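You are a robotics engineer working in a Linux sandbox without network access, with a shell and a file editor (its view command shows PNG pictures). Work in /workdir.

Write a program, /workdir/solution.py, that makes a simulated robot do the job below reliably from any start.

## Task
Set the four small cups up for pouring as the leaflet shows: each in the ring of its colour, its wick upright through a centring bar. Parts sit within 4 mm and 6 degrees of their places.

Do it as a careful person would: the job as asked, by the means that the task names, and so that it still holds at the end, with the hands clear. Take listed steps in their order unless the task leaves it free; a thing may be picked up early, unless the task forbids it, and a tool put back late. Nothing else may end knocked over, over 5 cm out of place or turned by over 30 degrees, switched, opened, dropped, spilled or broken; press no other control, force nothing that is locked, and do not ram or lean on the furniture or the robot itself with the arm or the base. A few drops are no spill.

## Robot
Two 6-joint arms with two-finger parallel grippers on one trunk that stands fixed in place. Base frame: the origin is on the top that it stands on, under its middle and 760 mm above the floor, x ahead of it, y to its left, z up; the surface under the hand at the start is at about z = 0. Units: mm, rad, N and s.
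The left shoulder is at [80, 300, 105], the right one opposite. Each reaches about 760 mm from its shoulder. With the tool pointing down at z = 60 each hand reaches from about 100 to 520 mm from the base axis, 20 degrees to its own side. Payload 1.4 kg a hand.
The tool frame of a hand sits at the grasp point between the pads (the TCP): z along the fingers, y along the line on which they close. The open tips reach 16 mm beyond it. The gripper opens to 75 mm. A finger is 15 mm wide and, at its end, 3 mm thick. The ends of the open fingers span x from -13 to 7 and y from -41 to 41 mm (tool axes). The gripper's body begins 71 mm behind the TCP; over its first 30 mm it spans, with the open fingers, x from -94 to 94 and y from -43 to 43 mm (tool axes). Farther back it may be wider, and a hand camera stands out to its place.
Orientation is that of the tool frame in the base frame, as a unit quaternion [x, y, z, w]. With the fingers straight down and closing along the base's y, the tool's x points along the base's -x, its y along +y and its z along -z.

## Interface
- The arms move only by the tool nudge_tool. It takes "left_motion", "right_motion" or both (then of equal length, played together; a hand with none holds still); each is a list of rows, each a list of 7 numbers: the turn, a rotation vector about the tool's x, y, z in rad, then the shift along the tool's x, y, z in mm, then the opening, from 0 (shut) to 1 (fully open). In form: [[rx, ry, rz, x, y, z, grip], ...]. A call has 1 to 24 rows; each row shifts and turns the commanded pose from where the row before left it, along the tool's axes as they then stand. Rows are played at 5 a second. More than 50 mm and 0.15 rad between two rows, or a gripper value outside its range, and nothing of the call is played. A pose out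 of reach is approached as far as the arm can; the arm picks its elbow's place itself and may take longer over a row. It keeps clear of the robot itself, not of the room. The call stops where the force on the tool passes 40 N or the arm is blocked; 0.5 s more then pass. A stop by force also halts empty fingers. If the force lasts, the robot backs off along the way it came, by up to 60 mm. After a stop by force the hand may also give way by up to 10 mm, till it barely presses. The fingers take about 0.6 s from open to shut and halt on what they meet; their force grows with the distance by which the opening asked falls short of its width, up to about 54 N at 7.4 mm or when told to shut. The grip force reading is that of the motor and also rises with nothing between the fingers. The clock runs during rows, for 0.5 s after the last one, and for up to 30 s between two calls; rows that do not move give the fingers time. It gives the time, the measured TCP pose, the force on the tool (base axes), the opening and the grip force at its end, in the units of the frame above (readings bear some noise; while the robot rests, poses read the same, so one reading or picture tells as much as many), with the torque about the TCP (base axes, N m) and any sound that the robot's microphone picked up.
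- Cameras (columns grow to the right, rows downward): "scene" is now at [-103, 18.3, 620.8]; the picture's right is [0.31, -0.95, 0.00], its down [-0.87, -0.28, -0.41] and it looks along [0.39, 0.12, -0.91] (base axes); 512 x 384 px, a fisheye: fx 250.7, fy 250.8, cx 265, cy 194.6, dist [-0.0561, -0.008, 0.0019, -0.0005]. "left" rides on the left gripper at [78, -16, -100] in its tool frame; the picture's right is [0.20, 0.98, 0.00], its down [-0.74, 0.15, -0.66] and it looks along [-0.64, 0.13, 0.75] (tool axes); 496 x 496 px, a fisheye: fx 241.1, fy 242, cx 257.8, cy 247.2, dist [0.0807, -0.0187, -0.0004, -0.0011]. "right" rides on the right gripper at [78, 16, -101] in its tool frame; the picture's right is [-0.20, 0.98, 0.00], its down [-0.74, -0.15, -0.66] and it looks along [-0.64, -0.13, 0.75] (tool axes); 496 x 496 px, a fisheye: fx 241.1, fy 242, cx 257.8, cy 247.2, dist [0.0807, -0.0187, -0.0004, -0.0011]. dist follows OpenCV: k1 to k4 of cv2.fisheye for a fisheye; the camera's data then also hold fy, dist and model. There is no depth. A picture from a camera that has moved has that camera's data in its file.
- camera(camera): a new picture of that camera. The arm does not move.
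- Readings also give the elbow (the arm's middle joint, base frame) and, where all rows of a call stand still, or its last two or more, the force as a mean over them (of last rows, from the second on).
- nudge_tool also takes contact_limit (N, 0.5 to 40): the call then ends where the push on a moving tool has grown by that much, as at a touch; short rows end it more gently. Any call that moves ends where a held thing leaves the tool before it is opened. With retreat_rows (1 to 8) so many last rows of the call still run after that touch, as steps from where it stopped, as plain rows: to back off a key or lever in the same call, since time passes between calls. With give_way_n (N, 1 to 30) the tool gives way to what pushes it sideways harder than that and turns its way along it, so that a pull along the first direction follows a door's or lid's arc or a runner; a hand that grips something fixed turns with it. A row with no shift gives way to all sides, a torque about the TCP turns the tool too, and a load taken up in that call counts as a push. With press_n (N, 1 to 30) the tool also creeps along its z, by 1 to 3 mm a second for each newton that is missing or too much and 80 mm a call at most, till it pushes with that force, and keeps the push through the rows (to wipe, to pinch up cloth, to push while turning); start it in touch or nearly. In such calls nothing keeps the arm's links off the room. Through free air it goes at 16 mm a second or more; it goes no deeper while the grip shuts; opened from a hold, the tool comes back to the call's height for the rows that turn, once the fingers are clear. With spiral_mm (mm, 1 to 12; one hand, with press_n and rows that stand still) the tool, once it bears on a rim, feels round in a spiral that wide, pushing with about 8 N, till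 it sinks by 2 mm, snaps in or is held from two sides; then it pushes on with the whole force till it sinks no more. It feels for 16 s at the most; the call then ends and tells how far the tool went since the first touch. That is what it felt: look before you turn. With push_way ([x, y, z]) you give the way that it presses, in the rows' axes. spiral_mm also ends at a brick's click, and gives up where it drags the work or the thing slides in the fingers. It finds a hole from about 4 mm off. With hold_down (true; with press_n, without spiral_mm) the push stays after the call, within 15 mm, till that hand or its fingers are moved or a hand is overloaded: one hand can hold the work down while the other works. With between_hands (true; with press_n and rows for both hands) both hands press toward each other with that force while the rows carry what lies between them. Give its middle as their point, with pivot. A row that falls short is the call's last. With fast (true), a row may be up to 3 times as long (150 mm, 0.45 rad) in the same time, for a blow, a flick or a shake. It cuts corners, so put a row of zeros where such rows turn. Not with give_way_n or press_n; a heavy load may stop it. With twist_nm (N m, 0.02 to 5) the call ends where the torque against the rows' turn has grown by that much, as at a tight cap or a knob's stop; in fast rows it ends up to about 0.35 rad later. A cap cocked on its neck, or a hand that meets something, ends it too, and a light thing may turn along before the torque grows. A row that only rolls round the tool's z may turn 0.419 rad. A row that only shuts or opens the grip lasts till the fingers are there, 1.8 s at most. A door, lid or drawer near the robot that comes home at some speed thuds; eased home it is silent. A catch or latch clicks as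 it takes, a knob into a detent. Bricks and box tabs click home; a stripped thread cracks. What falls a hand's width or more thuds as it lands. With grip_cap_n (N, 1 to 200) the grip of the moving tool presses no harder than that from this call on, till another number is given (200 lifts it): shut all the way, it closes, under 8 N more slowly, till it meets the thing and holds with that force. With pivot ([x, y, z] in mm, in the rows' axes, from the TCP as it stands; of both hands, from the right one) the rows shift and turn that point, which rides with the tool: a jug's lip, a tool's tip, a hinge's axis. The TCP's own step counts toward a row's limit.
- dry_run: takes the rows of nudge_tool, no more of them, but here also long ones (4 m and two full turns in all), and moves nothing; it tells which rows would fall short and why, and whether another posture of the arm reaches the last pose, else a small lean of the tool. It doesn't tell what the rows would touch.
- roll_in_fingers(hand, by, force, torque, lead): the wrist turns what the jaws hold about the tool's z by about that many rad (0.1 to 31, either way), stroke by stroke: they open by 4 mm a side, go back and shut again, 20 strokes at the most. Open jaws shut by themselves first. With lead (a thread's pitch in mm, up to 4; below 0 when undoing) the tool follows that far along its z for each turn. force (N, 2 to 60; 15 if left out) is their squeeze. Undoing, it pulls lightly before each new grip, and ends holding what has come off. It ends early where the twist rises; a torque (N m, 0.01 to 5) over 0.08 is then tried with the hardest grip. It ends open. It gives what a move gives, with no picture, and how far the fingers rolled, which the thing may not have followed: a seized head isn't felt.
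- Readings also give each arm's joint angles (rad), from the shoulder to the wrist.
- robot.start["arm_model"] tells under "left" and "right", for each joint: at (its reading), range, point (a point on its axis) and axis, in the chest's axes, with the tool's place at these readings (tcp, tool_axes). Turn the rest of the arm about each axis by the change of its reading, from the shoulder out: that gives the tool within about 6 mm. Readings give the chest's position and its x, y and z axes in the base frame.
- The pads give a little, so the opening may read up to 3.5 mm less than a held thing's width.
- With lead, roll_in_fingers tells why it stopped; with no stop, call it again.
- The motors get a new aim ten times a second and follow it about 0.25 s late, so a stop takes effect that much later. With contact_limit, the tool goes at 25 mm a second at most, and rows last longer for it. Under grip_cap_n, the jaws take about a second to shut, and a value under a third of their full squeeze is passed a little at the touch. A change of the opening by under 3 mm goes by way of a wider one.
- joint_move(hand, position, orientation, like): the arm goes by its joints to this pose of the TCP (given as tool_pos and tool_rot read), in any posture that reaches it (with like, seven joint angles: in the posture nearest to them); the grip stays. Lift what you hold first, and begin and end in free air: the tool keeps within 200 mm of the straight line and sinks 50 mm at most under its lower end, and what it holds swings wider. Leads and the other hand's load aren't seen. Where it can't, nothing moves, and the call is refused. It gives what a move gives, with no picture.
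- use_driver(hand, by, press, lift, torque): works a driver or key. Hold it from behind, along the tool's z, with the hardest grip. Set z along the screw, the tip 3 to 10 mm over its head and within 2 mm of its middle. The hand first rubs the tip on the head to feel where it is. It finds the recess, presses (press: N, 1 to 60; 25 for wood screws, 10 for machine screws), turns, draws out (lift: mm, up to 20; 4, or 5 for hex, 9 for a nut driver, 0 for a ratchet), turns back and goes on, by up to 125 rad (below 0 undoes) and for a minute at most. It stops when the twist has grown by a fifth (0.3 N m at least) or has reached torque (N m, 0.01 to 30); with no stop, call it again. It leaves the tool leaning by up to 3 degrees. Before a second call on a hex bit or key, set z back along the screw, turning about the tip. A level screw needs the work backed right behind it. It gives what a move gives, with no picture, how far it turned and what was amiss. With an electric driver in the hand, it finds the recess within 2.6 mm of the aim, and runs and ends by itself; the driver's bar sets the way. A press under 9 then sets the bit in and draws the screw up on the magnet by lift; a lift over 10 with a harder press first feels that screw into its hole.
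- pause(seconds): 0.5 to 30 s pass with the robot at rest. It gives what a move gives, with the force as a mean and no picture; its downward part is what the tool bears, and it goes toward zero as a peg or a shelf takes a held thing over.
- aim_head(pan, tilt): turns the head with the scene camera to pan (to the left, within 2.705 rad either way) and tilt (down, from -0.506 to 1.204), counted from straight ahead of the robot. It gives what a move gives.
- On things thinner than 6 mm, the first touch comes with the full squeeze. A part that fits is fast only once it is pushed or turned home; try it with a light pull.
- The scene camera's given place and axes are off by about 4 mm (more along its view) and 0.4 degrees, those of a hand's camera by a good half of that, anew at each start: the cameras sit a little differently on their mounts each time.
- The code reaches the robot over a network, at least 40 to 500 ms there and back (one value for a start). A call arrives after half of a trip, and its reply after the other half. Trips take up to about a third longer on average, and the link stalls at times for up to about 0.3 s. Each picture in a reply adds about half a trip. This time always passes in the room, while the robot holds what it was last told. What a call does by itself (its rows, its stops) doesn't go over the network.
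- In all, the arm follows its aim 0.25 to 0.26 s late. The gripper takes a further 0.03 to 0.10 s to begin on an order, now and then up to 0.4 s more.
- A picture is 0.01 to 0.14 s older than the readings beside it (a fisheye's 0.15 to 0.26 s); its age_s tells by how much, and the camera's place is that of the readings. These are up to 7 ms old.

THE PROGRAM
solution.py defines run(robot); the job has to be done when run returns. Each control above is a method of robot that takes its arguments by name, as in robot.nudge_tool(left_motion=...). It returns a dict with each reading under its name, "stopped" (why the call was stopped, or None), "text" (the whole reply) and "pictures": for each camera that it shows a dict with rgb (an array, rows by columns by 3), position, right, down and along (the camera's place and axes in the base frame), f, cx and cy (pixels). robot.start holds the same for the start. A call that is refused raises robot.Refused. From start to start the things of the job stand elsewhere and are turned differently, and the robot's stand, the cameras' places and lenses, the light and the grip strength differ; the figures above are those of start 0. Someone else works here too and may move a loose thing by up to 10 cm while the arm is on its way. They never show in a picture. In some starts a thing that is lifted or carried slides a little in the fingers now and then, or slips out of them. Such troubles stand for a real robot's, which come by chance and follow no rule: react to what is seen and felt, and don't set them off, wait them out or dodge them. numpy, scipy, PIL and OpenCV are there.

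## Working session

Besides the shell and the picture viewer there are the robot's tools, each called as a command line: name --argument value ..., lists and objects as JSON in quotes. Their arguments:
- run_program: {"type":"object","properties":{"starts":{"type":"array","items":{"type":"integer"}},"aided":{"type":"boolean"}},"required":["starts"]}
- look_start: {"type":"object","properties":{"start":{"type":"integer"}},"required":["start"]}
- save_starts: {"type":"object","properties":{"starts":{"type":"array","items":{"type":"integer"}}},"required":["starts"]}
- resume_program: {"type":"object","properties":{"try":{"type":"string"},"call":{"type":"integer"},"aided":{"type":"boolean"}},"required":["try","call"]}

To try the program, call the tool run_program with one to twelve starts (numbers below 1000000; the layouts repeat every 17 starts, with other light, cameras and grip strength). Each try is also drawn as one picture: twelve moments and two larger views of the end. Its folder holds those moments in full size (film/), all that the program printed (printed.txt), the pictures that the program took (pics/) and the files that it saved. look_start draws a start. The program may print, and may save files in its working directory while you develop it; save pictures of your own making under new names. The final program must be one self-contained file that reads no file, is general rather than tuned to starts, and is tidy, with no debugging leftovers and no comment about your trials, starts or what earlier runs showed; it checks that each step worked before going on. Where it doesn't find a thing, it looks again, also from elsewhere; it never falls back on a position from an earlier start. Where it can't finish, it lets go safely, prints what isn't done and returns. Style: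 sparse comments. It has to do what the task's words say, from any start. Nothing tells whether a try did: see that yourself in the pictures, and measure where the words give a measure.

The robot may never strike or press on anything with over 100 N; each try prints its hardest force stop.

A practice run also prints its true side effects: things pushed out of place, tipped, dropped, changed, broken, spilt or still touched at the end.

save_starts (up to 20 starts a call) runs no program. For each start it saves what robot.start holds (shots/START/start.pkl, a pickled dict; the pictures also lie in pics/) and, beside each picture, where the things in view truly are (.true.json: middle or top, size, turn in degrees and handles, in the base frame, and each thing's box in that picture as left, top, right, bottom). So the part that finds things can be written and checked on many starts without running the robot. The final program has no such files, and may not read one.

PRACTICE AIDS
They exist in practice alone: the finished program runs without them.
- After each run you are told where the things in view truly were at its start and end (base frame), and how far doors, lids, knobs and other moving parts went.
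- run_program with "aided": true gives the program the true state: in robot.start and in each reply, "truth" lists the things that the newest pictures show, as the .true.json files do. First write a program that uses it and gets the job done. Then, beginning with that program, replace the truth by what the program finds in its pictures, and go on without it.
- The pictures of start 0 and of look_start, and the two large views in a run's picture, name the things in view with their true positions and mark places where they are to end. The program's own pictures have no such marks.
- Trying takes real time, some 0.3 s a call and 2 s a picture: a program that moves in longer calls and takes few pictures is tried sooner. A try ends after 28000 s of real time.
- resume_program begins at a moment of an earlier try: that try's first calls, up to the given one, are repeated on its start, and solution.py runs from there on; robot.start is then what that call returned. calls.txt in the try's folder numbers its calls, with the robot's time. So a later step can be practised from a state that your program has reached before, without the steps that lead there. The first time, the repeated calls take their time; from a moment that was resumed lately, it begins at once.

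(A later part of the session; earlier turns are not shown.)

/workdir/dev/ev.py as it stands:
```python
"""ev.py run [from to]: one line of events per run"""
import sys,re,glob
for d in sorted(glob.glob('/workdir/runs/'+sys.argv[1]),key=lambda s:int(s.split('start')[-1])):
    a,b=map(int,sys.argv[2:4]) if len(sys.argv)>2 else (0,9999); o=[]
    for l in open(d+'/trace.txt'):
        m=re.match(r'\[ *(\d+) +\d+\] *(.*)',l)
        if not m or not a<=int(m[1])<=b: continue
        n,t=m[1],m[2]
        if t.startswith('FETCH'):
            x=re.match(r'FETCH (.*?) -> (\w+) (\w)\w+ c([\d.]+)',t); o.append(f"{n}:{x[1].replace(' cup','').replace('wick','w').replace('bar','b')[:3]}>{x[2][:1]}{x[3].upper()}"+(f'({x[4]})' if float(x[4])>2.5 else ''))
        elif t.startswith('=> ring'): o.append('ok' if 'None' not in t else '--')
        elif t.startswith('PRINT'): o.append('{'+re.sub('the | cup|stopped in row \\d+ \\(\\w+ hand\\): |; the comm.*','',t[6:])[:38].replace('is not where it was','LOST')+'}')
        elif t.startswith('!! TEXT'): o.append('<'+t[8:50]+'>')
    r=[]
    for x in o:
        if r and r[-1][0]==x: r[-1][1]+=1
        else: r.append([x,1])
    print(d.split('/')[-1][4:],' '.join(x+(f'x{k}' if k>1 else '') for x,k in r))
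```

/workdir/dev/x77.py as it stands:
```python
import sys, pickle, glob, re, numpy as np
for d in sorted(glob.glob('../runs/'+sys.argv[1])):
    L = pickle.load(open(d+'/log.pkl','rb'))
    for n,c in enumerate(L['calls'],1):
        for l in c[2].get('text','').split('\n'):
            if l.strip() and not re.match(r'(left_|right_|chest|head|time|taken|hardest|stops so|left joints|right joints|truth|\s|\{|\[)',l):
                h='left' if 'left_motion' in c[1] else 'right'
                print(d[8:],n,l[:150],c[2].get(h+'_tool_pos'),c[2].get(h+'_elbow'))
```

run_program --starts '[205,206,208,209,210,211,213,214,216,217,219,220]' --aided true

```text
start 205: the program ran to its end; ended at 719 s after 383 calls; force stops 0; side effects: none; picture: runs/025_start205/film.png
truly, at the start (base frame, mm): pouring jig middle [269.0, -35.0, 14.0], turned -86.0 degrees; small casting cup middle [212.0, 140.0, 40.0], turned -133.0 degrees; short waxed wick middle [220.0, -348.0, 52.0], turned -90.0 degrees; wick centring bar middle [126.0, -182.0, 6.0], turned 84.0 degrees; small casting cup middle [270.0, 252.0, 40.0], turned -50.0 degrees; short waxed wick middle [280.0, -348.0, 52.0], turned -90.0 degrees; wick centring bar middle [280.0, -250.0, 15.0], turned -95.0 degrees; small casting cup middle [403.0, 147.0, 40.0], turned 24.0 degrees; short waxed wick middle [340.0, -348.0, 52.0], turned -90.0 degrees; wick centring bar middle [487.0, -350.0, 6.0], turned 40.0 degrees; small casting cup middle [424.0, 269.0, 40.0], turned 34.0 degrees; short waxed wick middle [400.0, -348.0, 52.0], turned -90.0 degrees; wick centring bar middle [387.0, -382.0, 15.0], turned 4.0 degrees; wick bar board middle [310.0, -290.0, 5.0], turned -90.0 degrees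; craft stick middle [382.0, 415.0, 1.0], turned -66.0 degrees; casting cup board middle [307.0, 186.0, 5.0], turned -91.0 degrees
truly, at the end (base frame, mm): pouring jig middle [269.0, -35.0, 14.0], turned -86.0 degrees; small casting cup middle [314.0, 14.0, 41.0], turned -142.0 degrees; short waxed wick middle [220.0, 8.0, 57.0], turned -11.0 degrees; wick centring bar middle [220.0, 8.0, 75.0], turned 92.0 degrees; small casting cup middle [318.0, -79.0, 41.0], turned -88.0 degrees; short waxed wick middle [225.0, -83.0, 57.0], turned -28.0 degrees; wick centring bar middle [313.0, 14.0, 75.0], turned -86.0 degrees; small casting cup middle [220.0, 8.0, 41.0], turned -8.0 degrees; wick centring bar middle [319.0, -79.0, 75.0], turned 94.0 degrees; small casting cup middle [224.0, -85.0, 41.0], turned -38.0 degrees; wick centring bar middle [224.0, -84.0, 75.0], turned 93.0 degrees; sponge middle [25.0, -680.0, 16.0]; kitchen scale tare button middle [-36.0, 725.0, 19.0], slid to -0.0 (shut 0.0, open 2.0); craft stick middle [270.0, 435.0, 1.0], turned -92.0 degrees; craft stick middle [282.0, 424.0, 1.0], turned -91.0 degrees; kitchen scale middle [50.0, 780.0, 9.0], turned -90.0 degrees
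truly, parts that move: kitchen scale tare button slides from 0 (shut) to 2 (open) mm: -0 at the start, -0 to -0 on the way, -0 at the end; left hot plate heat dial turns from 210 (shut) to 0 (open) degrees: 210 at the start, 210 to 210 on the way, 210 at the end
all cups, wicks and bars are in place

start 206: the program ran to its end; ended at 1197 s after 564 calls; force stops 0; side effects: none; picture: runs/025_start206/film.png
truly, at the start (base frame, mm): pouring jig middle [237.0, 119.0, 14.0], turned -96.0 degrees; small casting cup middle [173.0, 321.0, 40.0], turned -33.0 degrees; short waxed wick middle [220.0, -198.0, 52.0], turned -90.0 degrees; wick centring bar middle [65.0, -103.0, 6.0], turned 67.0 degrees; small casting cup middle [193.0, 444.0, 40.0], turned 110.0 degrees; short waxed wick middle [280.0, -198.0, 52.0], turned -90.0 degrees; wick centring bar middle [202.0, -79.0, 15.0], turned 18.0 degrees; small casting cup middle [329.0, 369.0, 40.0], turned -50.0 degrees; short waxed wick middle [340.0, -198.0, 52.0], turned -90.0 degrees; wick centring bar middle [506.0, -221.0, 6.0], turned -24.0 degrees; small casting cup middle [474.0, 455.0, 25.0], turned -85.0 degrees; short waxed wick middle [400.0, -198.0, 52.0], turned -90.0 degrees; wick centring bar middle [430.0, -141.0, 15.0], turned -21.0 degrees; steel wax pitcher middle [413.0, -426.0, 48.0], turned 60.0 degrees; casting cup board middle [296.0, 377.0, 5.0], turned -87.0 degrees; left hot plate heat dial middle [523.0, -395.0, 43.0], turned to 210.0 degrees (shut 210.0, open 0.0)
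truly, at the end (base frame, mm): pouring jig middle [237.0, 119.0, 14.0], turned -96.0 degrees; small casting cup middle [288.0, 161.0, 41.0], turned -83.0 degrees; short waxed wick middle [194.0, 169.0, 57.0], turned -75.0 degrees; wick centring bar middle [185.0, 76.0, 75.0], turned 84.0 degrees; small casting cup middle [279.0, 67.0, 41.0], turned 30.0 degrees; short waxed wick middle [288.0, 162.0, 57.0], turned -43.0 degrees; wick centring bar middle [195.0, 169.0, 75.0], turned -99.0 degrees; small casting cup middle [195.0, 169.0, 41.0], turned -107.0 degrees; short waxed wick middle [185.0, 75.0, 57.0], turned -40.0 degrees; wick centring bar middle [278.0, 67.0, 75.0], turned 84.0 degrees; small casting cup middle [186.0, 77.0, 41.0], turned -157.0 degrees; short waxed wick middle [278.0, 67.0, 57.0], turned -53.0 degrees; wick centring bar middle [289.0, 162.0, 75.0], turned 85.0 degrees; sponge middle [25.0, -530.0, 16.0]; candle snuffer middle [58.0, -670.0, 15.0], turned 174.0 degrees; trivet middle [250.0, -610.0, 9.0], turned -85.0 degrees
truly, parts that move: left hot plate heat dial turns from 210 (shut) to 0 (open) degrees: 210 at the start, 210 to 210 on the way, 210 at the end; kitchen scale tare button slides from 0 (shut) to 2 (open) mm: -0 at the start, -0 to -0 on the way, -0 at the end
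all cups, wicks and bars are in place

start 208: the program ran to its end; ended at 1050 s after 500 calls; force stops 0; side effects: none; picture: runs/025_start208/film.png
truly, at the start (base frame, mm): pouring jig middle [241.0, -212.0, 14.0], turned -87.0 degrees; small casting cup middle [212.0, 12.0, 40.0], turned 38.0 degrees; short waxed wick middle [220.0, -498.0, 52.0], turned -90.0 degrees; wick centring bar middle [68.0, -514.0, 6.0], turned -56.0 degrees; small casting cup middle [244.0, 146.0, 40.0], turned 76.0 degrees; short waxed wick middle [280.0, -498.0, 52.0], turned -90.0 degrees; wick centring bar middle [174.0, -461.0, 13.0], turned 4.0 degrees; small casting cup middle [459.0, 78.0, 36.0], turned 29.0 degrees; short waxed wick middle [340.0, -498.0, 52.0], turned -90.0 degrees; wick centring bar middle [323.0, -554.0, 8.0], turned -7.0 degrees; small casting cup middle [407.0, 234.0, 26.0], turned -4.0 degrees; wick centring bar middle [494.0, -504.0, 6.0], turned -55.0 degrees; craft stick middle [382.0, 265.0, 1.0], turned -66.0 degrees; craft stick middle [337.0, 297.0, 1.0], turned -81.0 degrees; craft stick middle [312.0, 269.0, 1.0], turned -88.0 degrees; craft stick middle [297.0, 291.0, 1.0], turned -90.0 degrees
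truly, at the end (base frame, mm): pouring jig middle [241.0, -212.0, 14.0], turned -86.0 degrees; small casting cup middle [286.0, -162.0, 41.0], turned 13.0 degrees; short waxed wick middle [189.0, -168.0, 57.0], turned 13.0 degrees; wick centring bar middle [197.0, -263.0, 75.0], turned 94.0 degrees; small casting cup middle [291.0, -257.0, 41.0], turned 12.0 degrees; short waxed wick middle [284.0, -163.0, 57.0], turned -16.0 degrees; wick centring bar middle [190.0, -168.0, 75.0], turned 94.0 degrees; small casting cup middle [191.0, -169.0, 41.0], turned -43.0 degrees; short waxed wick middle [197.0, -264.0, 57.0], turned -76.0 degrees; wick centring bar middle [284.0, -163.0, 75.0], turned 95.0 degrees; small casting cup middle [197.0, -263.0, 41.0], turned 93.0 degrees; wick centring bar middle [292.0, -256.0, 75.0], turned 93.0 degrees; kitchen scale middle [50.0, 630.0, 9.0], turned -90.0 degrees; kitchen scale tare button middle [-36.0, 575.0, 19.0], slid to -0.0 (shut 0.0, open 2.0); wick bar board middle [310.0, -440.0, 5.0], turned -90.0 degrees; sponge middle [25.0, -830.0, 16.0]
truly, parts that move: kitchen scale tare button slides from 0 (shut) to 2 (open) mm: -0 at the start, -0 to -0 on the way, -0 at the end; left hot plate heat dial turns from 210 (shut) to 0 (open) degrees: 210 at the start, 210 to 210 on the way, 210 at the end
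all cups, wicks and bars are in place

start 209: the program ran to its end; ended at 1058 s after 514 calls; force stops 0; side effects: none; picture: runs/025_start209/film.png
truly, at the start (base frame, mm): pouring jig middle [228.0, 105.0, 14.0], turned -88.0 degrees; small casting cup middle [356.0, 357.0, 40.0], turned -93.0 degrees; short waxed wick middle [226.0, -218.0, 52.0], turned -87.0 degrees; wick centring bar middle [181.0, -112.0, 15.0], turned 67.0 degrees; small casting cup middle [274.0, 270.0, 40.0], turned -120.0 degrees; short waxed wick middle [286.0, -215.0, 52.0], turned -87.0 degrees; wick centring bar middle [294.0, -170.0, 15.0], turned 11.0 degrees; short waxed wick middle [345.0, -211.0, 52.0], turned -87.0 degrees; wick centring bar middle [477.0, -238.0, 6.0], turned -93.0 degrees; small casting cup middle [382.0, 434.0, 40.0], turned 7.0 degrees; short waxed wick middle [405.0, -208.0, 52.0], turned -87.0 degrees; wick centring bar middle [433.0, -75.0, 15.0], turned -161.0 degrees; casting cup board middle [320.0, 347.0, 5.0], turned -90.0 degrees; steel wax pitcher middle [413.0, -426.0, 48.0], turned 60.0 degrees; left hot plate heat dial middle [523.0, -395.0, 43.0], turned to 210.0 degrees (shut 210.0, open 0.0); wick bar board middle [312.0, -155.0, 5.0], turned -87.0 degrees
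truly, at the end (base frame, mm): pouring jig middle [228.0, 105.0, 14.0], turned -88.0 degrees; small casting cup middle [273.0, 154.0, 41.0], turned -158.0 degrees; short waxed wick middle [180.0, 150.0, 57.0], turned -20.0 degrees; wick centring bar middle [179.0, 151.0, 75.0], turned 92.0 degrees; small casting cup middle [277.0, 60.0, 41.0], turned -162.0 degrees; short waxed wick middle [274.0, 154.0, 57.0], turned -51.0 degrees; wick centring bar middle [182.0, 56.0, 75.0], turned 88.0 degrees; small casting cup middle [179.0, 151.0, 41.0], turned 51.0 degrees; wick centring bar middle [277.0, 61.0, 75.0], turned -87.0 degrees; small casting cup middle [182.0, 57.0, 41.0], turned -101.0 degrees; short waxed wick middle [277.0, 59.0, 57.0], turned -41.0 degrees; wick centring bar middle [273.0, 154.0, 75.0], turned -87.0 degrees; sponge middle [25.0, -530.0, 16.0]; candle snuffer middle [58.0, -670.0, 15.0], turned 174.0 degrees; trivet middle [250.0, -610.0, 9.0], turned -85.0 degrees; craft stick middle [382.0, 565.0, 1.0], turned -66.0 degrees
truly, parts that move: left hot plate heat dial turns from 210 (shut) to 0 (open) degrees: 210 at the start, 210 to 210 on the way, 210 at the end; kitchen scale tare button slides from 0 (shut) to 2 (open) mm: -0 at the start, -0 to -0 on the way, -0 at the end
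all cups, wicks and bars are in place

start 210: the program ran to its end; ended at 1068 s after 504 calls; force stops 0; side effects: none; picture: runs/025_start210/film.png
truly, at the start (base frame, mm): pouring jig middle [216.0, -165.0, 14.0], turned -84.0 degrees; small casting cup middle [427.0, 56.0, 40.0], turned 173.0 degrees; short waxed wick middle [216.0, -490.0, 52.0], turned -91.0 degrees; wick centring bar middle [27.0, -463.0, 6.0], turned 101.0 degrees; small casting cup middle [146.0, -7.0, 25.0], turned -82.0 degrees; short waxed wick middle [276.0, -492.0, 52.0], turned -91.0 degrees; wick centring bar middle [328.0, -412.0, 15.0], turned -13.0 degrees; small casting cup middle [264.0, 135.0, 40.0], turned 144.0 degrees; short waxed wick middle [336.0, -493.0, 52.0], turned -91.0 degrees; wick centring bar middle [510.0, -418.0, 6.0], turned 153.0 degrees; small casting cup middle [415.0, 147.0, 40.0], turned -77.0 degrees; wick centring bar middle [405.0, -415.0, 15.0], turned -82.0 degrees; craft stick middle [382.0, 265.0, 1.0], turned -66.0 degrees; craft stick middle [337.0, 297.0, 1.0], turned -81.0 degrees; craft stick middle [312.0, 269.0, 1.0], turned -88.0 degrees; craft stick middle [297.0, 291.0, 1.0], turned -90.0 degrees
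truly, at the end (base frame, mm): pouring jig middle [216.0, -165.0, 14.0], turned -84.0 degrees; small casting cup middle [259.0, -113.0, 41.0], turned 165.0 degrees; short waxed wick middle [165.0, -123.0, 57.0], turned 8.0 degrees; wick centring bar middle [176.0, -216.0, 75.0], turned -83.0 degrees; small casting cup middle [268.0, -207.0, 41.0], turned -160.0 degrees; short waxed wick middle [258.0, -114.0, 57.0], turned -8.0 degrees; wick centring bar middle [165.0, -123.0, 75.0], turned 96.0 degrees; small casting cup middle [166.0, -123.0, 41.0], turned 100.0 degrees; short waxed wick middle [174.0, -216.0, 57.0], turned -45.0 degrees; wick centring bar middle [267.0, -207.0, 75.0], turned -84.0 degrees; small casting cup middle [175.0, -216.0, 41.0], turned -116.0 degrees; short waxed wick middle [268.0, -207.0, 57.0], turned -39.0 degrees; wick centring bar middle [258.0, -113.0, 75.0], turned 99.0 degrees; kitchen scale middle [50.0, 630.0, 9.0], turned -90.0 degrees; kitchen scale tare button middle [-36.0, 575.0, 19.0], slid to -0.0 (shut 0.0, open 2.0); wick bar board middle [307.0, -435.0, 5.0], turned -91.0 degrees
truly, parts that move: kitchen scale tare button slides from 0 (shut) to 2 (open) mm: -0 at the start, -0 to -0 on the way, -0 at the end; left hot plate heat dial turns from 210 (shut) to 0 (open) degrees: 210 at the start, 210 to 210 on the way, 210 at the end
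all cups, wicks and bars are in place

start 211: the program ran to its end; ended at 820 s after 430 calls; force stops 0; side effects: none; picture: runs/025_start211/film.png
truly, at the start (base frame, mm): pouring jig middle [268.0, -169.0, 14.0], turned -87.0 degrees; small casting cup middle [273.0, 65.0, 40.0], turned -82.0 degrees; short waxed wick middle [220.0, -498.0, 52.0], turned -90.0 degrees; wick centring bar middle [39.0, -496.0, 6.0], turned -46.0 degrees; small casting cup middle [187.0, 207.0, 25.0], turned 174.0 degrees; short waxed wick middle [280.0, -498.0, 52.0], turned -90.0 degrees; wick centring bar middle [177.0, -420.0, 14.0], turned -148.0 degrees; small casting cup middle [389.0, -10.0, 40.0], turned 65.0 degrees; wick centring bar middle [395.0, -415.0, 15.0], turned 143.0 degrees; small casting cup middle [366.0, 131.0, 40.0], turned 171.0 degrees; wick centring bar middle [489.0, -443.0, 6.0], turned 136.0 degrees; craft stick middle [382.0, 265.0, 1.0], turned -66.0 degrees; craft stick middle [337.0, 297.0, 1.0], turned -81.0 degrees; craft stick middle [312.0, 269.0, 1.0], turned -88.0 degrees; craft stick middle [297.0, 291.0, 1.0], turned -90.0 degrees; steel wax pitcher middle [527.0, 306.0, 48.0], turned 10.0 degrees
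truly, at the end (base frame, mm): pouring jig middle [268.0, -169.0, 14.0], turned -87.0 degrees; small casting cup middle [313.0, -119.0, 41.0], turned -116.0 degrees; short waxed wick middle [221.0, -123.0, 57.0], turned 11.0 degrees; wick centring bar middle [224.0, -188.0, 75.0], turned 99.0 degrees; small casting cup middle [318.0, -213.0, 41.0], turned 3.0 degrees; short waxed wick middle [224.0, -196.0, 59.0], turned -12.0 degrees; wick centring bar middle [220.0, -125.0, 75.0], turned -86.0 degrees; small casting cup middle [220.0, -124.0, 41.0], turned 39.0 degrees; short waxed wick middle [315.0, -118.0, 57.0], turned -17.0 degrees; wick centring bar middle [313.0, -119.0, 75.0], turned -87.0 degrees; small casting cup middle [225.0, -208.0, 48.0], turned 132.0 degrees; short waxed wick middle [319.0, -213.0, 57.0], turned -43.0 degrees; wick centring bar middle [318.0, -213.0, 75.0], turned -84.0 degrees; casting cup board middle [288.0, 53.0, 5.0], turned -89.0 degrees; kitchen scale middle [50.0, 630.0, 9.0], turned -90.0 degrees; kitchen scale tare button middle [-36.0, 575.0, 19.0], slid to -0.0 (shut 0.0, open 2.0)
truly, parts that move: kitchen scale tare button slides from 0 (shut) to 2 (open) mm: -0 at the start, -0 to -0 on the way, -0 at the end; left hot plate heat dial turns from 210 (shut) to 0 (open) degrees: 210 at the start, 210 to 210 on the way, 210 at the end
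)
  File "solution.py", line 1809, in next_moves
    self.explore(free)
    ~~~~~~~~~~~~^^^^^^
  File "solution.py", line 1936, in g
    r = f(*a, **k)
  File "solution.py", line 1606, in explore
    if thing.seed not in absent and not world.search(thing, view, view.eye, 450, leeway):
                                        ~~~~~~~~~~~~^^^^^^^^^^^^^^^^^^^^^^^^^^^^^^^^^^^^
  File "solution.py", line 1936, in g
    r = f(*a, **k)
  File "solution.py", line 1199, in search
    guesses = self.candidates(thing, view, near, radius)
  File "solution.py", line 1181, in candidates
    T = propose(thing, view, near, radius, self.rng, settle, 12000)
  File "solution.py", line 419, in propose
    uv = rng.choice(uv[close], count, p=chance / chance.sum())
  File "numpy/random/_generator.pyx", line 873, in numpy.random._generator.Generator.choice
TypeError: object of type 'numpy.float64' has no len()

start 213: the program ran to its end; ended at 2028 s after 809 calls; force stops 0; side effects: none; picture: runs/025_start213/film.png
truly, at the start (base frame, mm): pouring jig middle [260.0, -174.0, 14.0], turned -96.0 degrees; small casting cup middle [172.0, -9.0, 40.0], turned -85.0 degrees; short waxed wick middle [220.0, -498.0, 52.0], turned -90.0 degrees; wick centring bar middle [81.0, -547.0, 6.0], turned 76.0 degrees; small casting cup middle [222.0, 118.0, 40.0], turned -95.0 degrees; short waxed wick middle [280.0, -498.0, 52.0], turned -90.0 degrees; wick centring bar middle [387.0, -461.0, 15.0], turned -179.0 degrees; small casting cup middle [380.0, 42.0, 40.0], turned -32.0 degrees; wick centring bar middle [438.0, -365.0, 15.0], turned 83.0 degrees; small casting cup middle [329.0, 215.0, 25.0], turned -156.0 degrees; wick centring bar middle [490.0, -552.0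, 6.0], turned 4.0 degrees; craft stick middle [382.0, 265.0, 1.0], turned -66.0 degrees; craft stick middle [337.0, 297.0, 1.0], turned -81.0 degrees; craft stick middle [312.0, 269.0, 1.0], turned -88.0 degrees; craft stick middle [297.0, 291.0, 1.0], turned -90.0 degrees; steel wax pitcher middle [527.0, 306.0, 48.0], turned 10.0 degrees
truly, at the end (base frame, mm): pouring jig middle [260.0, -174.0, 14.0], turned -96.0 degrees; small casting cup middle [312.0, -131.0, 41.0], turned -114.0 degrees; wick centring bar middle [209.0, -214.0, 75.0], turned -98.0 degrees; small casting cup middle [303.0, -226.0, 41.0], turned -152.0 degrees; wick centring bar middle [311.0, -132.0, 75.0], turned -96.0 degrees; small casting cup middle [219.0, -121.0, 41.0], turned -87.0 degrees; wick centring bar middle [219.0, -122.0, 75.0], turned -98.0 degrees; small casting cup middle [209.0, -215.0, 41.0], turned 50.0 degrees; wick centring bar middle [303.0, -226.0, 75.0], turned 84.0 degrees; kitchen scale tare button middle [-36.0, 575.0, 19.0], slid to -0.0 (shut 0.0, open 2.0); kitchen scale middle [50.0, 630.0, 9.0], turned -90.0 degrees; wick bar board middle [310.0, -440.0, 5.0], turned -90.0 degrees; sponge middle [25.0, -830.0, 16.0]; craft stick middle [270.0, 285.0, 1.0], turned -92.0 degrees; craft stick middle [297.0, 291.0, 1.0], turned -90.0 degrees; cooling rack middle [410.0, 550.0, 9.0], turned -88.0 degrees
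truly, parts that move: kitchen scale tare button slides from 0 (shut) to 2 (open) mm: -0 at the start, -0 to -0 on the way, -0 at the end; left hot plate heat dial turns from 210 (shut) to 0 (open) degrees: 210 at the start, 210 to 210 on the way, 210 at the end
all cups, wicks and bars are in place

start 214: the program ran to its end; ended at 992 s after 453 calls; force stops 0; side effects: none; picture: runs/025_start214/film.png
truly, at the start (base frame, mm): pouring jig middle [219.0, 129.0, 14.0], turned -105.0 degrees; small casting cup middle [252.0, 347.0, 40.0], turned 101.0 degrees; short waxed wick middle [220.0, -198.0, 52.0], turned -90.0 degrees; wick centring bar middle [189.0, -130.0, 15.0], turned 175.0 degrees; small casting cup middle [241.0, 461.0, 40.0], turned 21.0 degrees; short waxed wick middle [280.0, -198.0, 52.0], turned -90.0 degrees; wick centring bar middle [306.0, -127.0, 15.0], turned -95.0 degrees; small casting cup middle [393.0, 298.0, 40.0], turned 2.0 degrees; short waxed wick middle [340.0, -198.0, 52.0], turned -90.0 degrees; wick centring bar middle [385.0, -257.0, 8.0], turned 162.0 degrees; small casting cup middle [426.0, 456.0, 40.0], turned 15.0 degrees; short waxed wick middle [400.0, -198.0, 52.0], turned -90.0 degrees; wick centring bar middle [457.0, -53.0, 8.0], turned -86.0 degrees; steel wax pitcher middle [413.0, -426.0, 48.0], turned 60.0 degrees; casting cup board middle [309.0, 366.0, 5.0], turned -90.0 degrees; left hot plate heat dial middle [523.0, -395.0, 43.0], turned to 210.0 degrees (shut 210.0, open 0.0)
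truly, at the end (base frame, mm): pouring jig middle [219.0, 129.0, 14.0], turned -105.0 degrees; small casting cup middle [276.0, 164.0, 41.0], turned 74.0 degrees; short waxed wick middle [185.0, 186.0, 57.0], turned -29.0 degrees; wick centring bar middle [186.0, 185.0, 75.0], turned 74.0 degrees; small casting cup middle [252.0, 72.0, 41.0], turned -79.0 degrees; short waxed wick middle [278.0, 161.0, 57.0], turned -55.0 degrees; wick centring bar middle [160.0, 95.0, 75.0], turned -105.0 degrees; small casting cup middle [185.0, 186.0, 41.0], turned -26.0 degrees; short waxed wick middle [161.0, 96.0, 57.0], turned -33.0 degrees; wick centring bar middle [253.0, 72.0, 75.0], turned -104.0 degrees; small casting cup middle [160.0, 95.0, 41.0], turned -28.0 degrees; short waxed wick middle [253.0, 71.0, 57.0], turned -40.0 degrees; wick centring bar middle [276.0, 162.0, 77.0], turned -105.0 degrees; sponge middle [25.0, -530.0, 16.0]; candle snuffer middle [58.0, -670.0, 15.0], turned 174.0 degrees; trivet middle [250.0, -610.0, 9.0], turned -85.0 degrees
truly, parts that move: left hot plate heat dial turns from 210 (shut) to 0 (open) degrees: 210 at the start, 210 to 210 on the way, 210 at the end; kitchen scale tare button slides from 0 (shut) to 2 (open) mm: -0 at the start, -0 to -0 on the way, -0 at the end
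all cups, wicks and bars are in place

start 216: the program ran to its end; ended at 1497 s after 561 calls; force stops 0; side effects: none; picture: runs/025_start216/film.png
truly, at the start (base frame, mm): pouring jig middle [238.0, 94.0, 14.0], turned -77.0 degrees; small casting cup middle [235.0, 299.0, 40.0], turned -63.0 degrees; short waxed wick middle [220.0, -198.0, 52.0], turned -90.0 degrees; wick centring bar middle [190.0, -135.0, 15.0], turned 64.0 degrees; small casting cup middle [211.0, 462.0, 36.0], turned -65.0 degrees; short waxed wick middle [280.0, -198.0, 52.0], turned -90.0 degrees; wick centring bar middle [421.0, -68.0, 15.0], turned -66.0 degrees; small casting cup middle [403.0, 279.0, 40.0], turned 174.0 degrees; short waxed wick middle [340.0, -198.0, 52.0], turned -90.0 degrees; wick centring bar middle [505.0, -139.0, 6.0], turned -168.0 degrees; small casting cup middle [384.0, 388.0, 40.0], turned 28.0 degrees; short waxed wick middle [400.0, -198.0, 52.0], turned -90.0 degrees; wick centring bar middle [482.0, -240.0, 6.0], turned -58.0 degrees; steel wax pitcher middle [413.0, -426.0, 48.0], turned 60.0 degrees; casting cup board middle [311.0, 344.0, 5.0], turned -90.0 degrees; left hot plate heat dial middle [523.0, -395.0, 43.0], turned to 210.0 degrees (shut 210.0, open 0.0)
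truly, at the end (base frame, mm): pouring jig middle [238.0, 94.0, 14.0], turned -77.0 degrees; small casting cup middle [273.0, 151.0, 41.0], turned -116.0 degrees; wick centring bar middle [182.0, 129.0, 75.0], turned 104.0 degrees; small casting cup middle [296.0, 59.0, 41.0], turned 158.0 degrees; wick centring bar middle [273.0, 150.0, 75.0], turned -77.0 degrees; small casting cup middle [182.0, 128.0, 41.0], turned 136.0 degrees; short waxed wick middle [204.0, 38.0, 57.0], turned -41.0 degrees; wick centring bar middle [203.0, 37.0, 76.0], turned -76.0 degrees; small casting cup middle [203.0, 38.0, 41.0], turned -47.0 degrees; short waxed wick middle [296.0, 61.0, 57.0], turned -52.0 degrees; wick centring bar middle [296.0, 60.0, 75.0], turned 104.0 degrees; sponge middle [45.0, -525.0, 16.0]; candle snuffer middle [58.0, -670.0, 15.0], turned 174.0 degrees; trivet middle [250.0, -610.0, 9.0], turned -85.0 degrees; steel wax pitcher middle [399.0, -637.0, 48.0], turned 30.0 degrees; casting cup board middle [311.0, 344.0, 5.0], turned -90.0 degrees
truly, parts that move: left hot plate heat dial turns from 210 (shut) to 0 (open) degrees: 210 at the start, 210 to 210 on the way, 210 at the end
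all cups, wicks and bars are in place

start 217: the program ran to its end; ended at 1483 s after 665 calls; force stops 0; side effects: none; picture: runs/025_start217/film.png
truly, at the start (base frame, mm): pouring jig middle [223.0, 109.0, 14.0], turned -116.0 degrees; small casting cup middle [301.0, 330.0, 40.0], turned 167.0 degrees; wick centring bar middle [44.0, -153.0, 6.0], turned 1.0 degrees; small casting cup middle [185.0, 447.0, 40.0], turned 28.0 degrees; short waxed wick middle [280.0, -198.0, 52.0], turned -90.0 degrees; wick centring bar middle [344.0, -238.0, 15.0], turned 174.0 degrees; small casting cup middle [161.0, 291.0, 36.0], turned 162.0 degrees; short waxed wick middle [340.0, -198.0, 52.0], turned -90.0 degrees; wick centring bar middle [437.0, -85.0, 15.0], turned -82.0 degrees; small casting cup middle [492.0, 439.0, 25.0], turned 100.0 degrees; short waxed wick middle [400.0, -198.0, 52.0], turned -90.0 degrees; wick centring bar middle [500.0, -153.0, 6.0], turned -121.0 degrees; steel wax pitcher middle [413.0, -426.0, 48.0], turned 60.0 degrees; casting cup board middle [310.0, 370.0, 5.0], turned -90.0 degrees; wick bar board middle [310.0, -140.0, 5.0], turned -90.0 degrees; wicking leaflet middle [589.0, 139.0, 133.0], turned -85.0 degrees
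truly, at the end (base frame, mm): pouring jig middle [223.0, 109.0, 14.0], turned -116.0 degrees; small casting cup middle [287.0, 129.0, 41.0], turned 122.0 degrees; short waxed wick middle [202.0, 172.0, 57.0], turned -35.0 degrees; wick centring bar middle [245.0, 46.0, 75.0], turned 65.0 degrees; small casting cup middle [245.0, 46.0, 41.0], turned -71.0 degrees; short waxed wick middle [161.0, 88.0, 57.0], turned -34.0 degrees; wick centring bar middle [161.0, 86.0, 75.0], turned -115.0 degrees; small casting cup middle [203.0, 171.0, 41.0], turned -136.0 degrees; short waxed wick middle [287.0, 128.0, 57.0], turned -50.0 degrees; wick centring bar middle [203.0, 173.0, 77.0], turned -117.0 degrees; small casting cup middle [160.0, 86.0, 41.0], turned 93.0 degrees; short waxed wick middle [246.0, 45.0, 57.0], turned -50.0 degrees; wick centring bar middle [286.0, 129.0, 75.0], turned 64.0 degrees; sponge middle [25.0, -530.0, 16.0]; candle snuffer middle [58.0, -670.0, 15.0], turned 174.0 degrees; trivet middle [250.0, -610.0, 9.0], turned -85.0 degrees
truly, parts that move: left hot plate heat dial turns from 210 (shut) to 0 (open) degrees: 210 at the start, 210 to 210 on the way, 210 at the end; kitchen scale tare button slides from 0 (shut) to 2 (open) mm: -0 at the start, -0 to -0 on the way, -0 at the end
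all cups, wicks and bars are in place

start 219: the program ran to its end; ended at 989 s after 473 calls; force stops 0; side effects: none; picture: runs/025_start219/film.png
truly, at the start (base frame, mm): pouring jig middle [251.0, -151.0, 14.0], turned -89.0 degrees; small casting cup middle [143.0, 96.0, 25.0], turned -82.0 degrees; short waxed wick middle [218.0, -507.0, 52.0], turned -89.0 degrees; wick centring bar middle [96.0, -463.0, 6.0], turned -167.0 degrees; small casting cup middle [143.0, 1.0, 25.0], turned 85.0 degrees; short waxed wick middle [278.0, -505.0, 52.0], turned -89.0 degrees; wick centring bar middle [439.0, -450.0, 14.0], turned 0.0 degrees; small casting cup middle [406.0, 18.0, 40.0], turned -57.0 degrees; short waxed wick middle [338.0, -504.0, 52.0], turned -89.0 degrees; wick centring bar middle [356.0, -393.0, 15.0], turned 48.0 degrees; small casting cup middle [414.0, 147.0, 40.0], turned 174.0 degrees; short waxed wick middle [398.0, -503.0, 52.0], turned -89.0 degrees; wick centring bar middle [391.0, -258.0, 6.0], turned -86.0 degrees; craft stick middle [382.0, 265.0, 1.0], turned -66.0 degrees; craft stick middle [337.0, 297.0, 1.0], turned -81.0 degrees; craft stick middle [312.0, 269.0, 1.0], turned -88.0 degrees
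truly, at the end (base frame, mm): pouring jig middle [251.0, -151.0, 14.0], turned -89.0 degrees; small casting cup middle [297.0, -103.0, 41.0], turned -5.0 degrees; short waxed wick middle [204.0, -105.0, 57.0], turned 8.0 degrees; wick centring bar middle [205.0, -201.0, 77.0], turned -88.0 degrees; small casting cup middle [300.0, -198.0, 41.0], turned 44.0 degrees; short waxed wick middle [298.0, -101.0, 57.0], turned 0.0 degrees; wick centring bar middle [299.0, -198.0, 75.0], turned 91.0 degrees; small casting cup middle [204.0, -104.0, 41.0], turned -38.0 degrees; short waxed wick middle [206.0, -200.0, 57.0], turned -23.0 degrees; wick centring bar middle [297.0, -103.0, 75.0], turned 95.0 degrees; small casting cup middle [205.0, -200.0, 41.0], turned 123.0 degrees; short waxed wick middle [299.0, -198.0, 57.0], turned -24.0 degrees; wick centring bar middle [205.0, -104.0, 75.0], turned 92.0 degrees; kitchen scale middle [50.0, 630.0, 9.0], turned -90.0 degrees; kitchen scale tare button middle [-36.0, 575.0, 19.0], slid to -0.0 (shut 0.0, open 2.0); wick bar board middle [307.0, -447.0, 5.0], turned -89.0 degrees
truly, parts that move: kitchen scale tare button slides from 0 (shut) to 2 (open) mm: -0 at the start, -0 to -0 on the way, -0 at the end
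all cups, wicks and bars are in place

start 220: the program ran to its end; ended at 1364 s after 545 calls; force stops 0; side effects: none; picture: runs/025_start220/film.png
truly, at the start (base frame, mm): pouring jig middle [226.0, -18.0, 14.0], turned -79.0 degrees; small casting cup middle [140.0, 161.0, 25.0], turned -93.0 degrees; short waxed wick middle [220.0, -348.0, 52.0], turned -90.0 degrees; wick centring bar middle [170.0, -249.0, 11.0], turned -114.0 degrees; small casting cup middle [139.0, 296.0, 25.0], turned -94.0 degrees; short waxed wick middle [280.0, -348.0, 52.0], turned -90.0 degrees; wick centring bar middle [408.0, -399.0, 11.0], turned -166.0 degrees; small casting cup middle [436.0, 177.0, 40.0], turned -95.0 degrees; short waxed wick middle [340.0, -348.0, 52.0], turned -90.0 degrees; wick centring bar middle [399.0, -243.0, 15.0], turned 52.0 degrees; small casting cup middle [333.0, 294.0, 40.0], turned -24.0 degrees; short waxed wick middle [400.0, -348.0, 52.0], turned -90.0 degrees; wick centring bar middle [460.0, -230.0, 6.0], turned -92.0 degrees; wick bar board middle [310.0, -290.0, 5.0], turned -90.0 degrees; casting cup board middle [323.0, 213.0, 5.0], turned -91.0 degrees; craft stick middle [382.0, 415.0, 1.0], turned -66.0 degrees
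truly, at the end (base frame, mm): pouring jig middle [226.0, -18.0, 14.0], turned -79.0 degrees; small casting cup middle [264.0, 37.0, 41.0], turned 55.0 degrees; short waxed wick middle [171.0, 20.0, 57.0], turned -2.0 degrees; wick centring bar middle [171.0, 19.0, 75.0], turned -79.0 degrees; small casting cup middle [280.0, -56.0, 41.0], turned 14.0 degrees; short waxed wick middle [264.0, 37.0, 57.0], turned -18.0 degrees; wick centring bar middle [280.0, -56.0, 75.0], turned 102.0 degrees; small casting cup middle [172.0, 20.0, 41.0], turned -139.0 degrees; short waxed wick middle [189.0, -73.0, 57.0], turned -29.0 degrees; wick centring bar middle [263.0, 38.0, 75.0], turned 101.0 degrees; small casting cup middle [190.0, -72.0, 41.0], turned -78.0 degrees; short waxed wick middle [281.0, -56.0, 57.0], turned -19.0 degrees; wick centring bar middle [190.0, -72.0, 75.0], turned 104.0 degrees; sponge middle [25.0, -680.0, 16.0]; kitchen scale tare button middle [-36.0, 725.0, 19.0], slid to -0.0 (shut 0.0, open 2.0); craft stick middle [270.0, 435.0, 1.0], turned -92.0 degrees
truly, parts that move: left hot plate heat dial turns from 210 (shut) to 0 (open) degrees: 210 at the start, 210 to 210 on the way, 210 at the end; kitchen scale tare button slides from 0 (shut) to 2 (open) mm: -0 at the start, -0 to -0 on the way, -0 at the end
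all cups, wicks and bars are in place
```

```bash
cd /workdir; ls; wc -l src/*; cd dev; python ev.py '025*'; python x77.py '025*'
```

```text
build.sh
dev
pics
runs
shots
solution.py
src
start0
  180 src/a_geom.py
  244 src/b_view.py
  297 src/c_things.py
  248 src/d_arm.py
   81 src/e_room.py
  226 src/f_world.py
  110 src/g_plan.py
  489 src/h_job.py
 1875 total
start205 49:pin>pL ok 69:blu>bL ok 95:gre>gL ok 116:ora>oL ok 139:w1>gR ok 165:w3>oR ok 189:w0>pR ok 212:w2>bR -- 250:w2>bR ok 276:b3>gR(5.5) ok 300:b0>oR ok 326:b1>pR ok 356:b2>bR(2.7) ok {alls, wicks and bars are in place}
start206 55:pin>pL(8.0) -- 87:pin>pL(3.5) {jig LOST} ok 132:blu>bL {blue LOST} 139:blu>bL ok 161:ora>oL ok 185:gre>gL ok 207:w1>gR -- 255:w1>gL -- 312:w1>gL ok 345:w0>oR ok 369:w2>pR ok 392:w3>bR ok 420:b0>gL ok 462:b1>oR ok 494:b3>pL ok 531:b2>bR ok {alls, wicks and bars are in place}
start208 45:pin>pL(5.1) ok 86:blu>bR ok 114:gre>gL ok 141:ora>oR ok 167:w0>gR ok 194:w3>oR ok 222:w1>pR ok 247:w2>bR ok 275:b2>gR ok 298:b0>oR(10.5) -- 327:b0>oR ok 354:b3>pR -- 400:b3>NR(6.2) -- 434:b3>pR ok 461:b1>bR(2.7) ok {alls, wicks and bars are in place}
start209 46:pin>pL ok 69:blu>bL ok 93:gre>gL(2.9) ok 119:ora>oL ok 139:w2>gR -- 189:w2>gL ok 222:w0>oR -- 260:w0>oL ok 289:w1>pR ok 318:w3>bR -- 357:b1>gL(9.2) ok 407:b3>oL(2.6) ok 441:b0>pR ok 483:b2>bR ok {alls, wicks and bars are in place}
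start210 44:pin>pL ok 78:blu>bR(5.9) -- 109:blu>bR(3.2) ok 134:gre>gL ok 162:ora>oL {orange LOST} 167:ora>oL ok 188:w0>gR ok 219:w1>oR ok 246:w2>pR ok 273:w3>bR ok 303:b0>gR ok 330:b1>oR ok 360:b3>pR ok 387:b2>bR -- 427:b2>NR(5.2) -- 464:b2>bR ok {alls, wicks and bars are in place}
start211 46:pin>pR ok 69:blu>bL(4.4) ok 98:gre>gL ok 120:ora>oR ok 147:w1>gR ok 171:w3>oR ok 199:w0>pR ok 224:w2>bR ok 252:b0>oR ok 285:b2>gR ok 312:b1>bR ok 344:b3>pR --
start213 52:blu>bR ok 78:pin>pL(6.1) -- 105:pin>pR ok 133:ora>oR ok 153:gre>gR ok 173:w0>gR ok 199:w1>oR ok 222:w2>pR ok 249:w3>bR ok 278:b1>gR(3.0) -- 319:b1>NR(4.0) -- 361:gre>gR ok 413:w0>gR(6.6) {wick LOST} {not found: wick} 450:w0>gR(5.0) {wick LOST} {not found: wick}x3 544:w0>gR {wick LOST} <left hand out of reach, approached as far > {not found: wick}x2 639:w0>gR(10.1) {wick LOST} 655:w0>gR(12.6) {wick LOST} 664:w0>gR(15.9) {wick LOST} 675:w0>gR(15.9) {wick LOST} 695:b1>gR ok 720:b0>oR ok 748:b3>pR ok 775:b2>bR(2.9) ok {alls, wicks and bars are in place}
start214 46:pin>pL ok 71:blu>bL ok 91:gre>gL ok 110:ora>oL ok 129:w0>gR ok 160:w3>oR ok 188:w1>pR -- 228:w1>pL ok 263:w2>bR ok 290:b0>gL ok 321:b3>oL(17.7) {bar LOST} 332:b2>pR ok 358:b3>oL(17.8) -- 390:b3>oL ok 419:b1>bR ok {alls, wicks and bars are in place}
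start216 73:pin>pL ok 96:blu>bL ok 120:gre>gL ok 141:ora>oL ok 161:w3>gR ok 194:w1>oR ok 219:w0>pR ok 246:w2>bR ok 273:b1>oL ok 309:b2>gR ok 343:b0>bR ok 374:b3>pR(11.6) {bar LOST} 388:b3>pR(10.2) {fingers have come down on something} 406:b3>pR(11.9) {fingers have come down on something} 438:b3>pR(15.1) {bar LOST} 450:b3>pR(9.9) {bar LOST} 455:b3>pR(10.8) {bar LOST} 475:b3>pR(11.5) {bar LOST} 485:b3>pR(14.2) {bar LOST} 494:b3>pR(14.4) {bar LOST} 505:b3>pR(13.6) {bar LOST} 528:b3>pR ok {alls, wicks and bars are in place}
start217 58:blu>bL ok 80:pin>pL(5.9) -- 104:pin>pL ok 124:ora>oL ok {no way to take green} 151:gre>gL(6.7) {green LOST} 160:gre>gL(7.2) {no free way for left arm} 165:gre>gL(4.1) ok 192:w3>gR ok 219:w0>pR -- 255:w0>pL ok 286:w1>oR ok 317:w2>bR ok 340:b3>gR -- 377:b1>oR -- 421:b1>NL(5.0) -- 454:b1>oL ok 486:b0>pR ok {no way to take bar} 519:b2>bL(6.7) <left hand out of reach, approached as far > {left arm fell short} 533:b2>bL(5.3) ok 586:b1>NR(5.8) -- 629:b1>oR ok {alls, wicks and bars are in place}
start219 52:pin>pL ok 78:blu>bR(6.2) -- 103:blu>bR ok 127:gre>gR ok 150:ora>oL(2.7) ok 182:w0>gR ok 209:w1>oR ok 232:w2>pR ok 258:w3>bR ok 281:b1>gR ok 307:b0>oR -- 346:b0>NL(5.5) -- 379:b0>oR ok 409:b2>pR(2.6) ok 442:b3>bR ok {alls, wicks and bars are in place}
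start220 43:pin>pL {pink has met something on its way down}x2 -- 92:pin>pL ok 117:gre>gL ok 137:ora>oL(5.9) -- 161:blu>bL(11.9) {hand finds no way in} 165:ora>oL ok {no way to take blue}x2 198:blu>bL(11.7) <left hand out of reach, approached as far > {left arm fell short} 202:blu>bL(14.1) {hand finds no way in} {no way to take blue} 209:blu>bL(3.3) <left hand out of reach, approached as far > {left arm fell short} 211:blu>bL(5.5) {hand finds no way in} {no way to take blue} 222:blu>bL(16.4) -- 255:blu>bL(4.5) ok 282:w0>gR ok 312:w2>oR ok 338:w1>pR ok 363:w3>bR ok 386:b0>gL(9.2) ok 420:b1>oR ok 450:b3>pR ok 484:b2>bR(6.9) -- 512:b2>bR ok {alls, wicks and bars are in place}
025_start213 567 left hand out of reach, approached as far as the arm can: row 15 (row 15: the arm would meet the other arm; short by 14.0 mm and 0.017 rad) [25.4, -194.0, 290.2] [43.7, 155.6, 335.5]
025_start217 531 left hand out of reach, approached as far as the arm can: row 6 (row 6: the arm would meet the robot's body; short by 4.0 mm and 0.0 rad) [-3.6, -173.8, 32.3] [12.3, 87.9, 276.0]
025_start220 200 left hand out of reach, approached as far as the arm can: row 13 (row 13: joint 4 at its end (1 is at the shoulder); short by 17.0 mm and 0.087 rad) [189.6, 394.8, 206.8] [-15.8, 252.3, 343.4]
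025_start220 211 left hand out of reach, approached as far as the arm can: row 11 (row 11: joint 4 at its end (1 is at the shoulder); short by 19.0 mm and 0.087 rad) [201.6, 306.2, 240.1] [-52.5, 194.9, 305.7]
```

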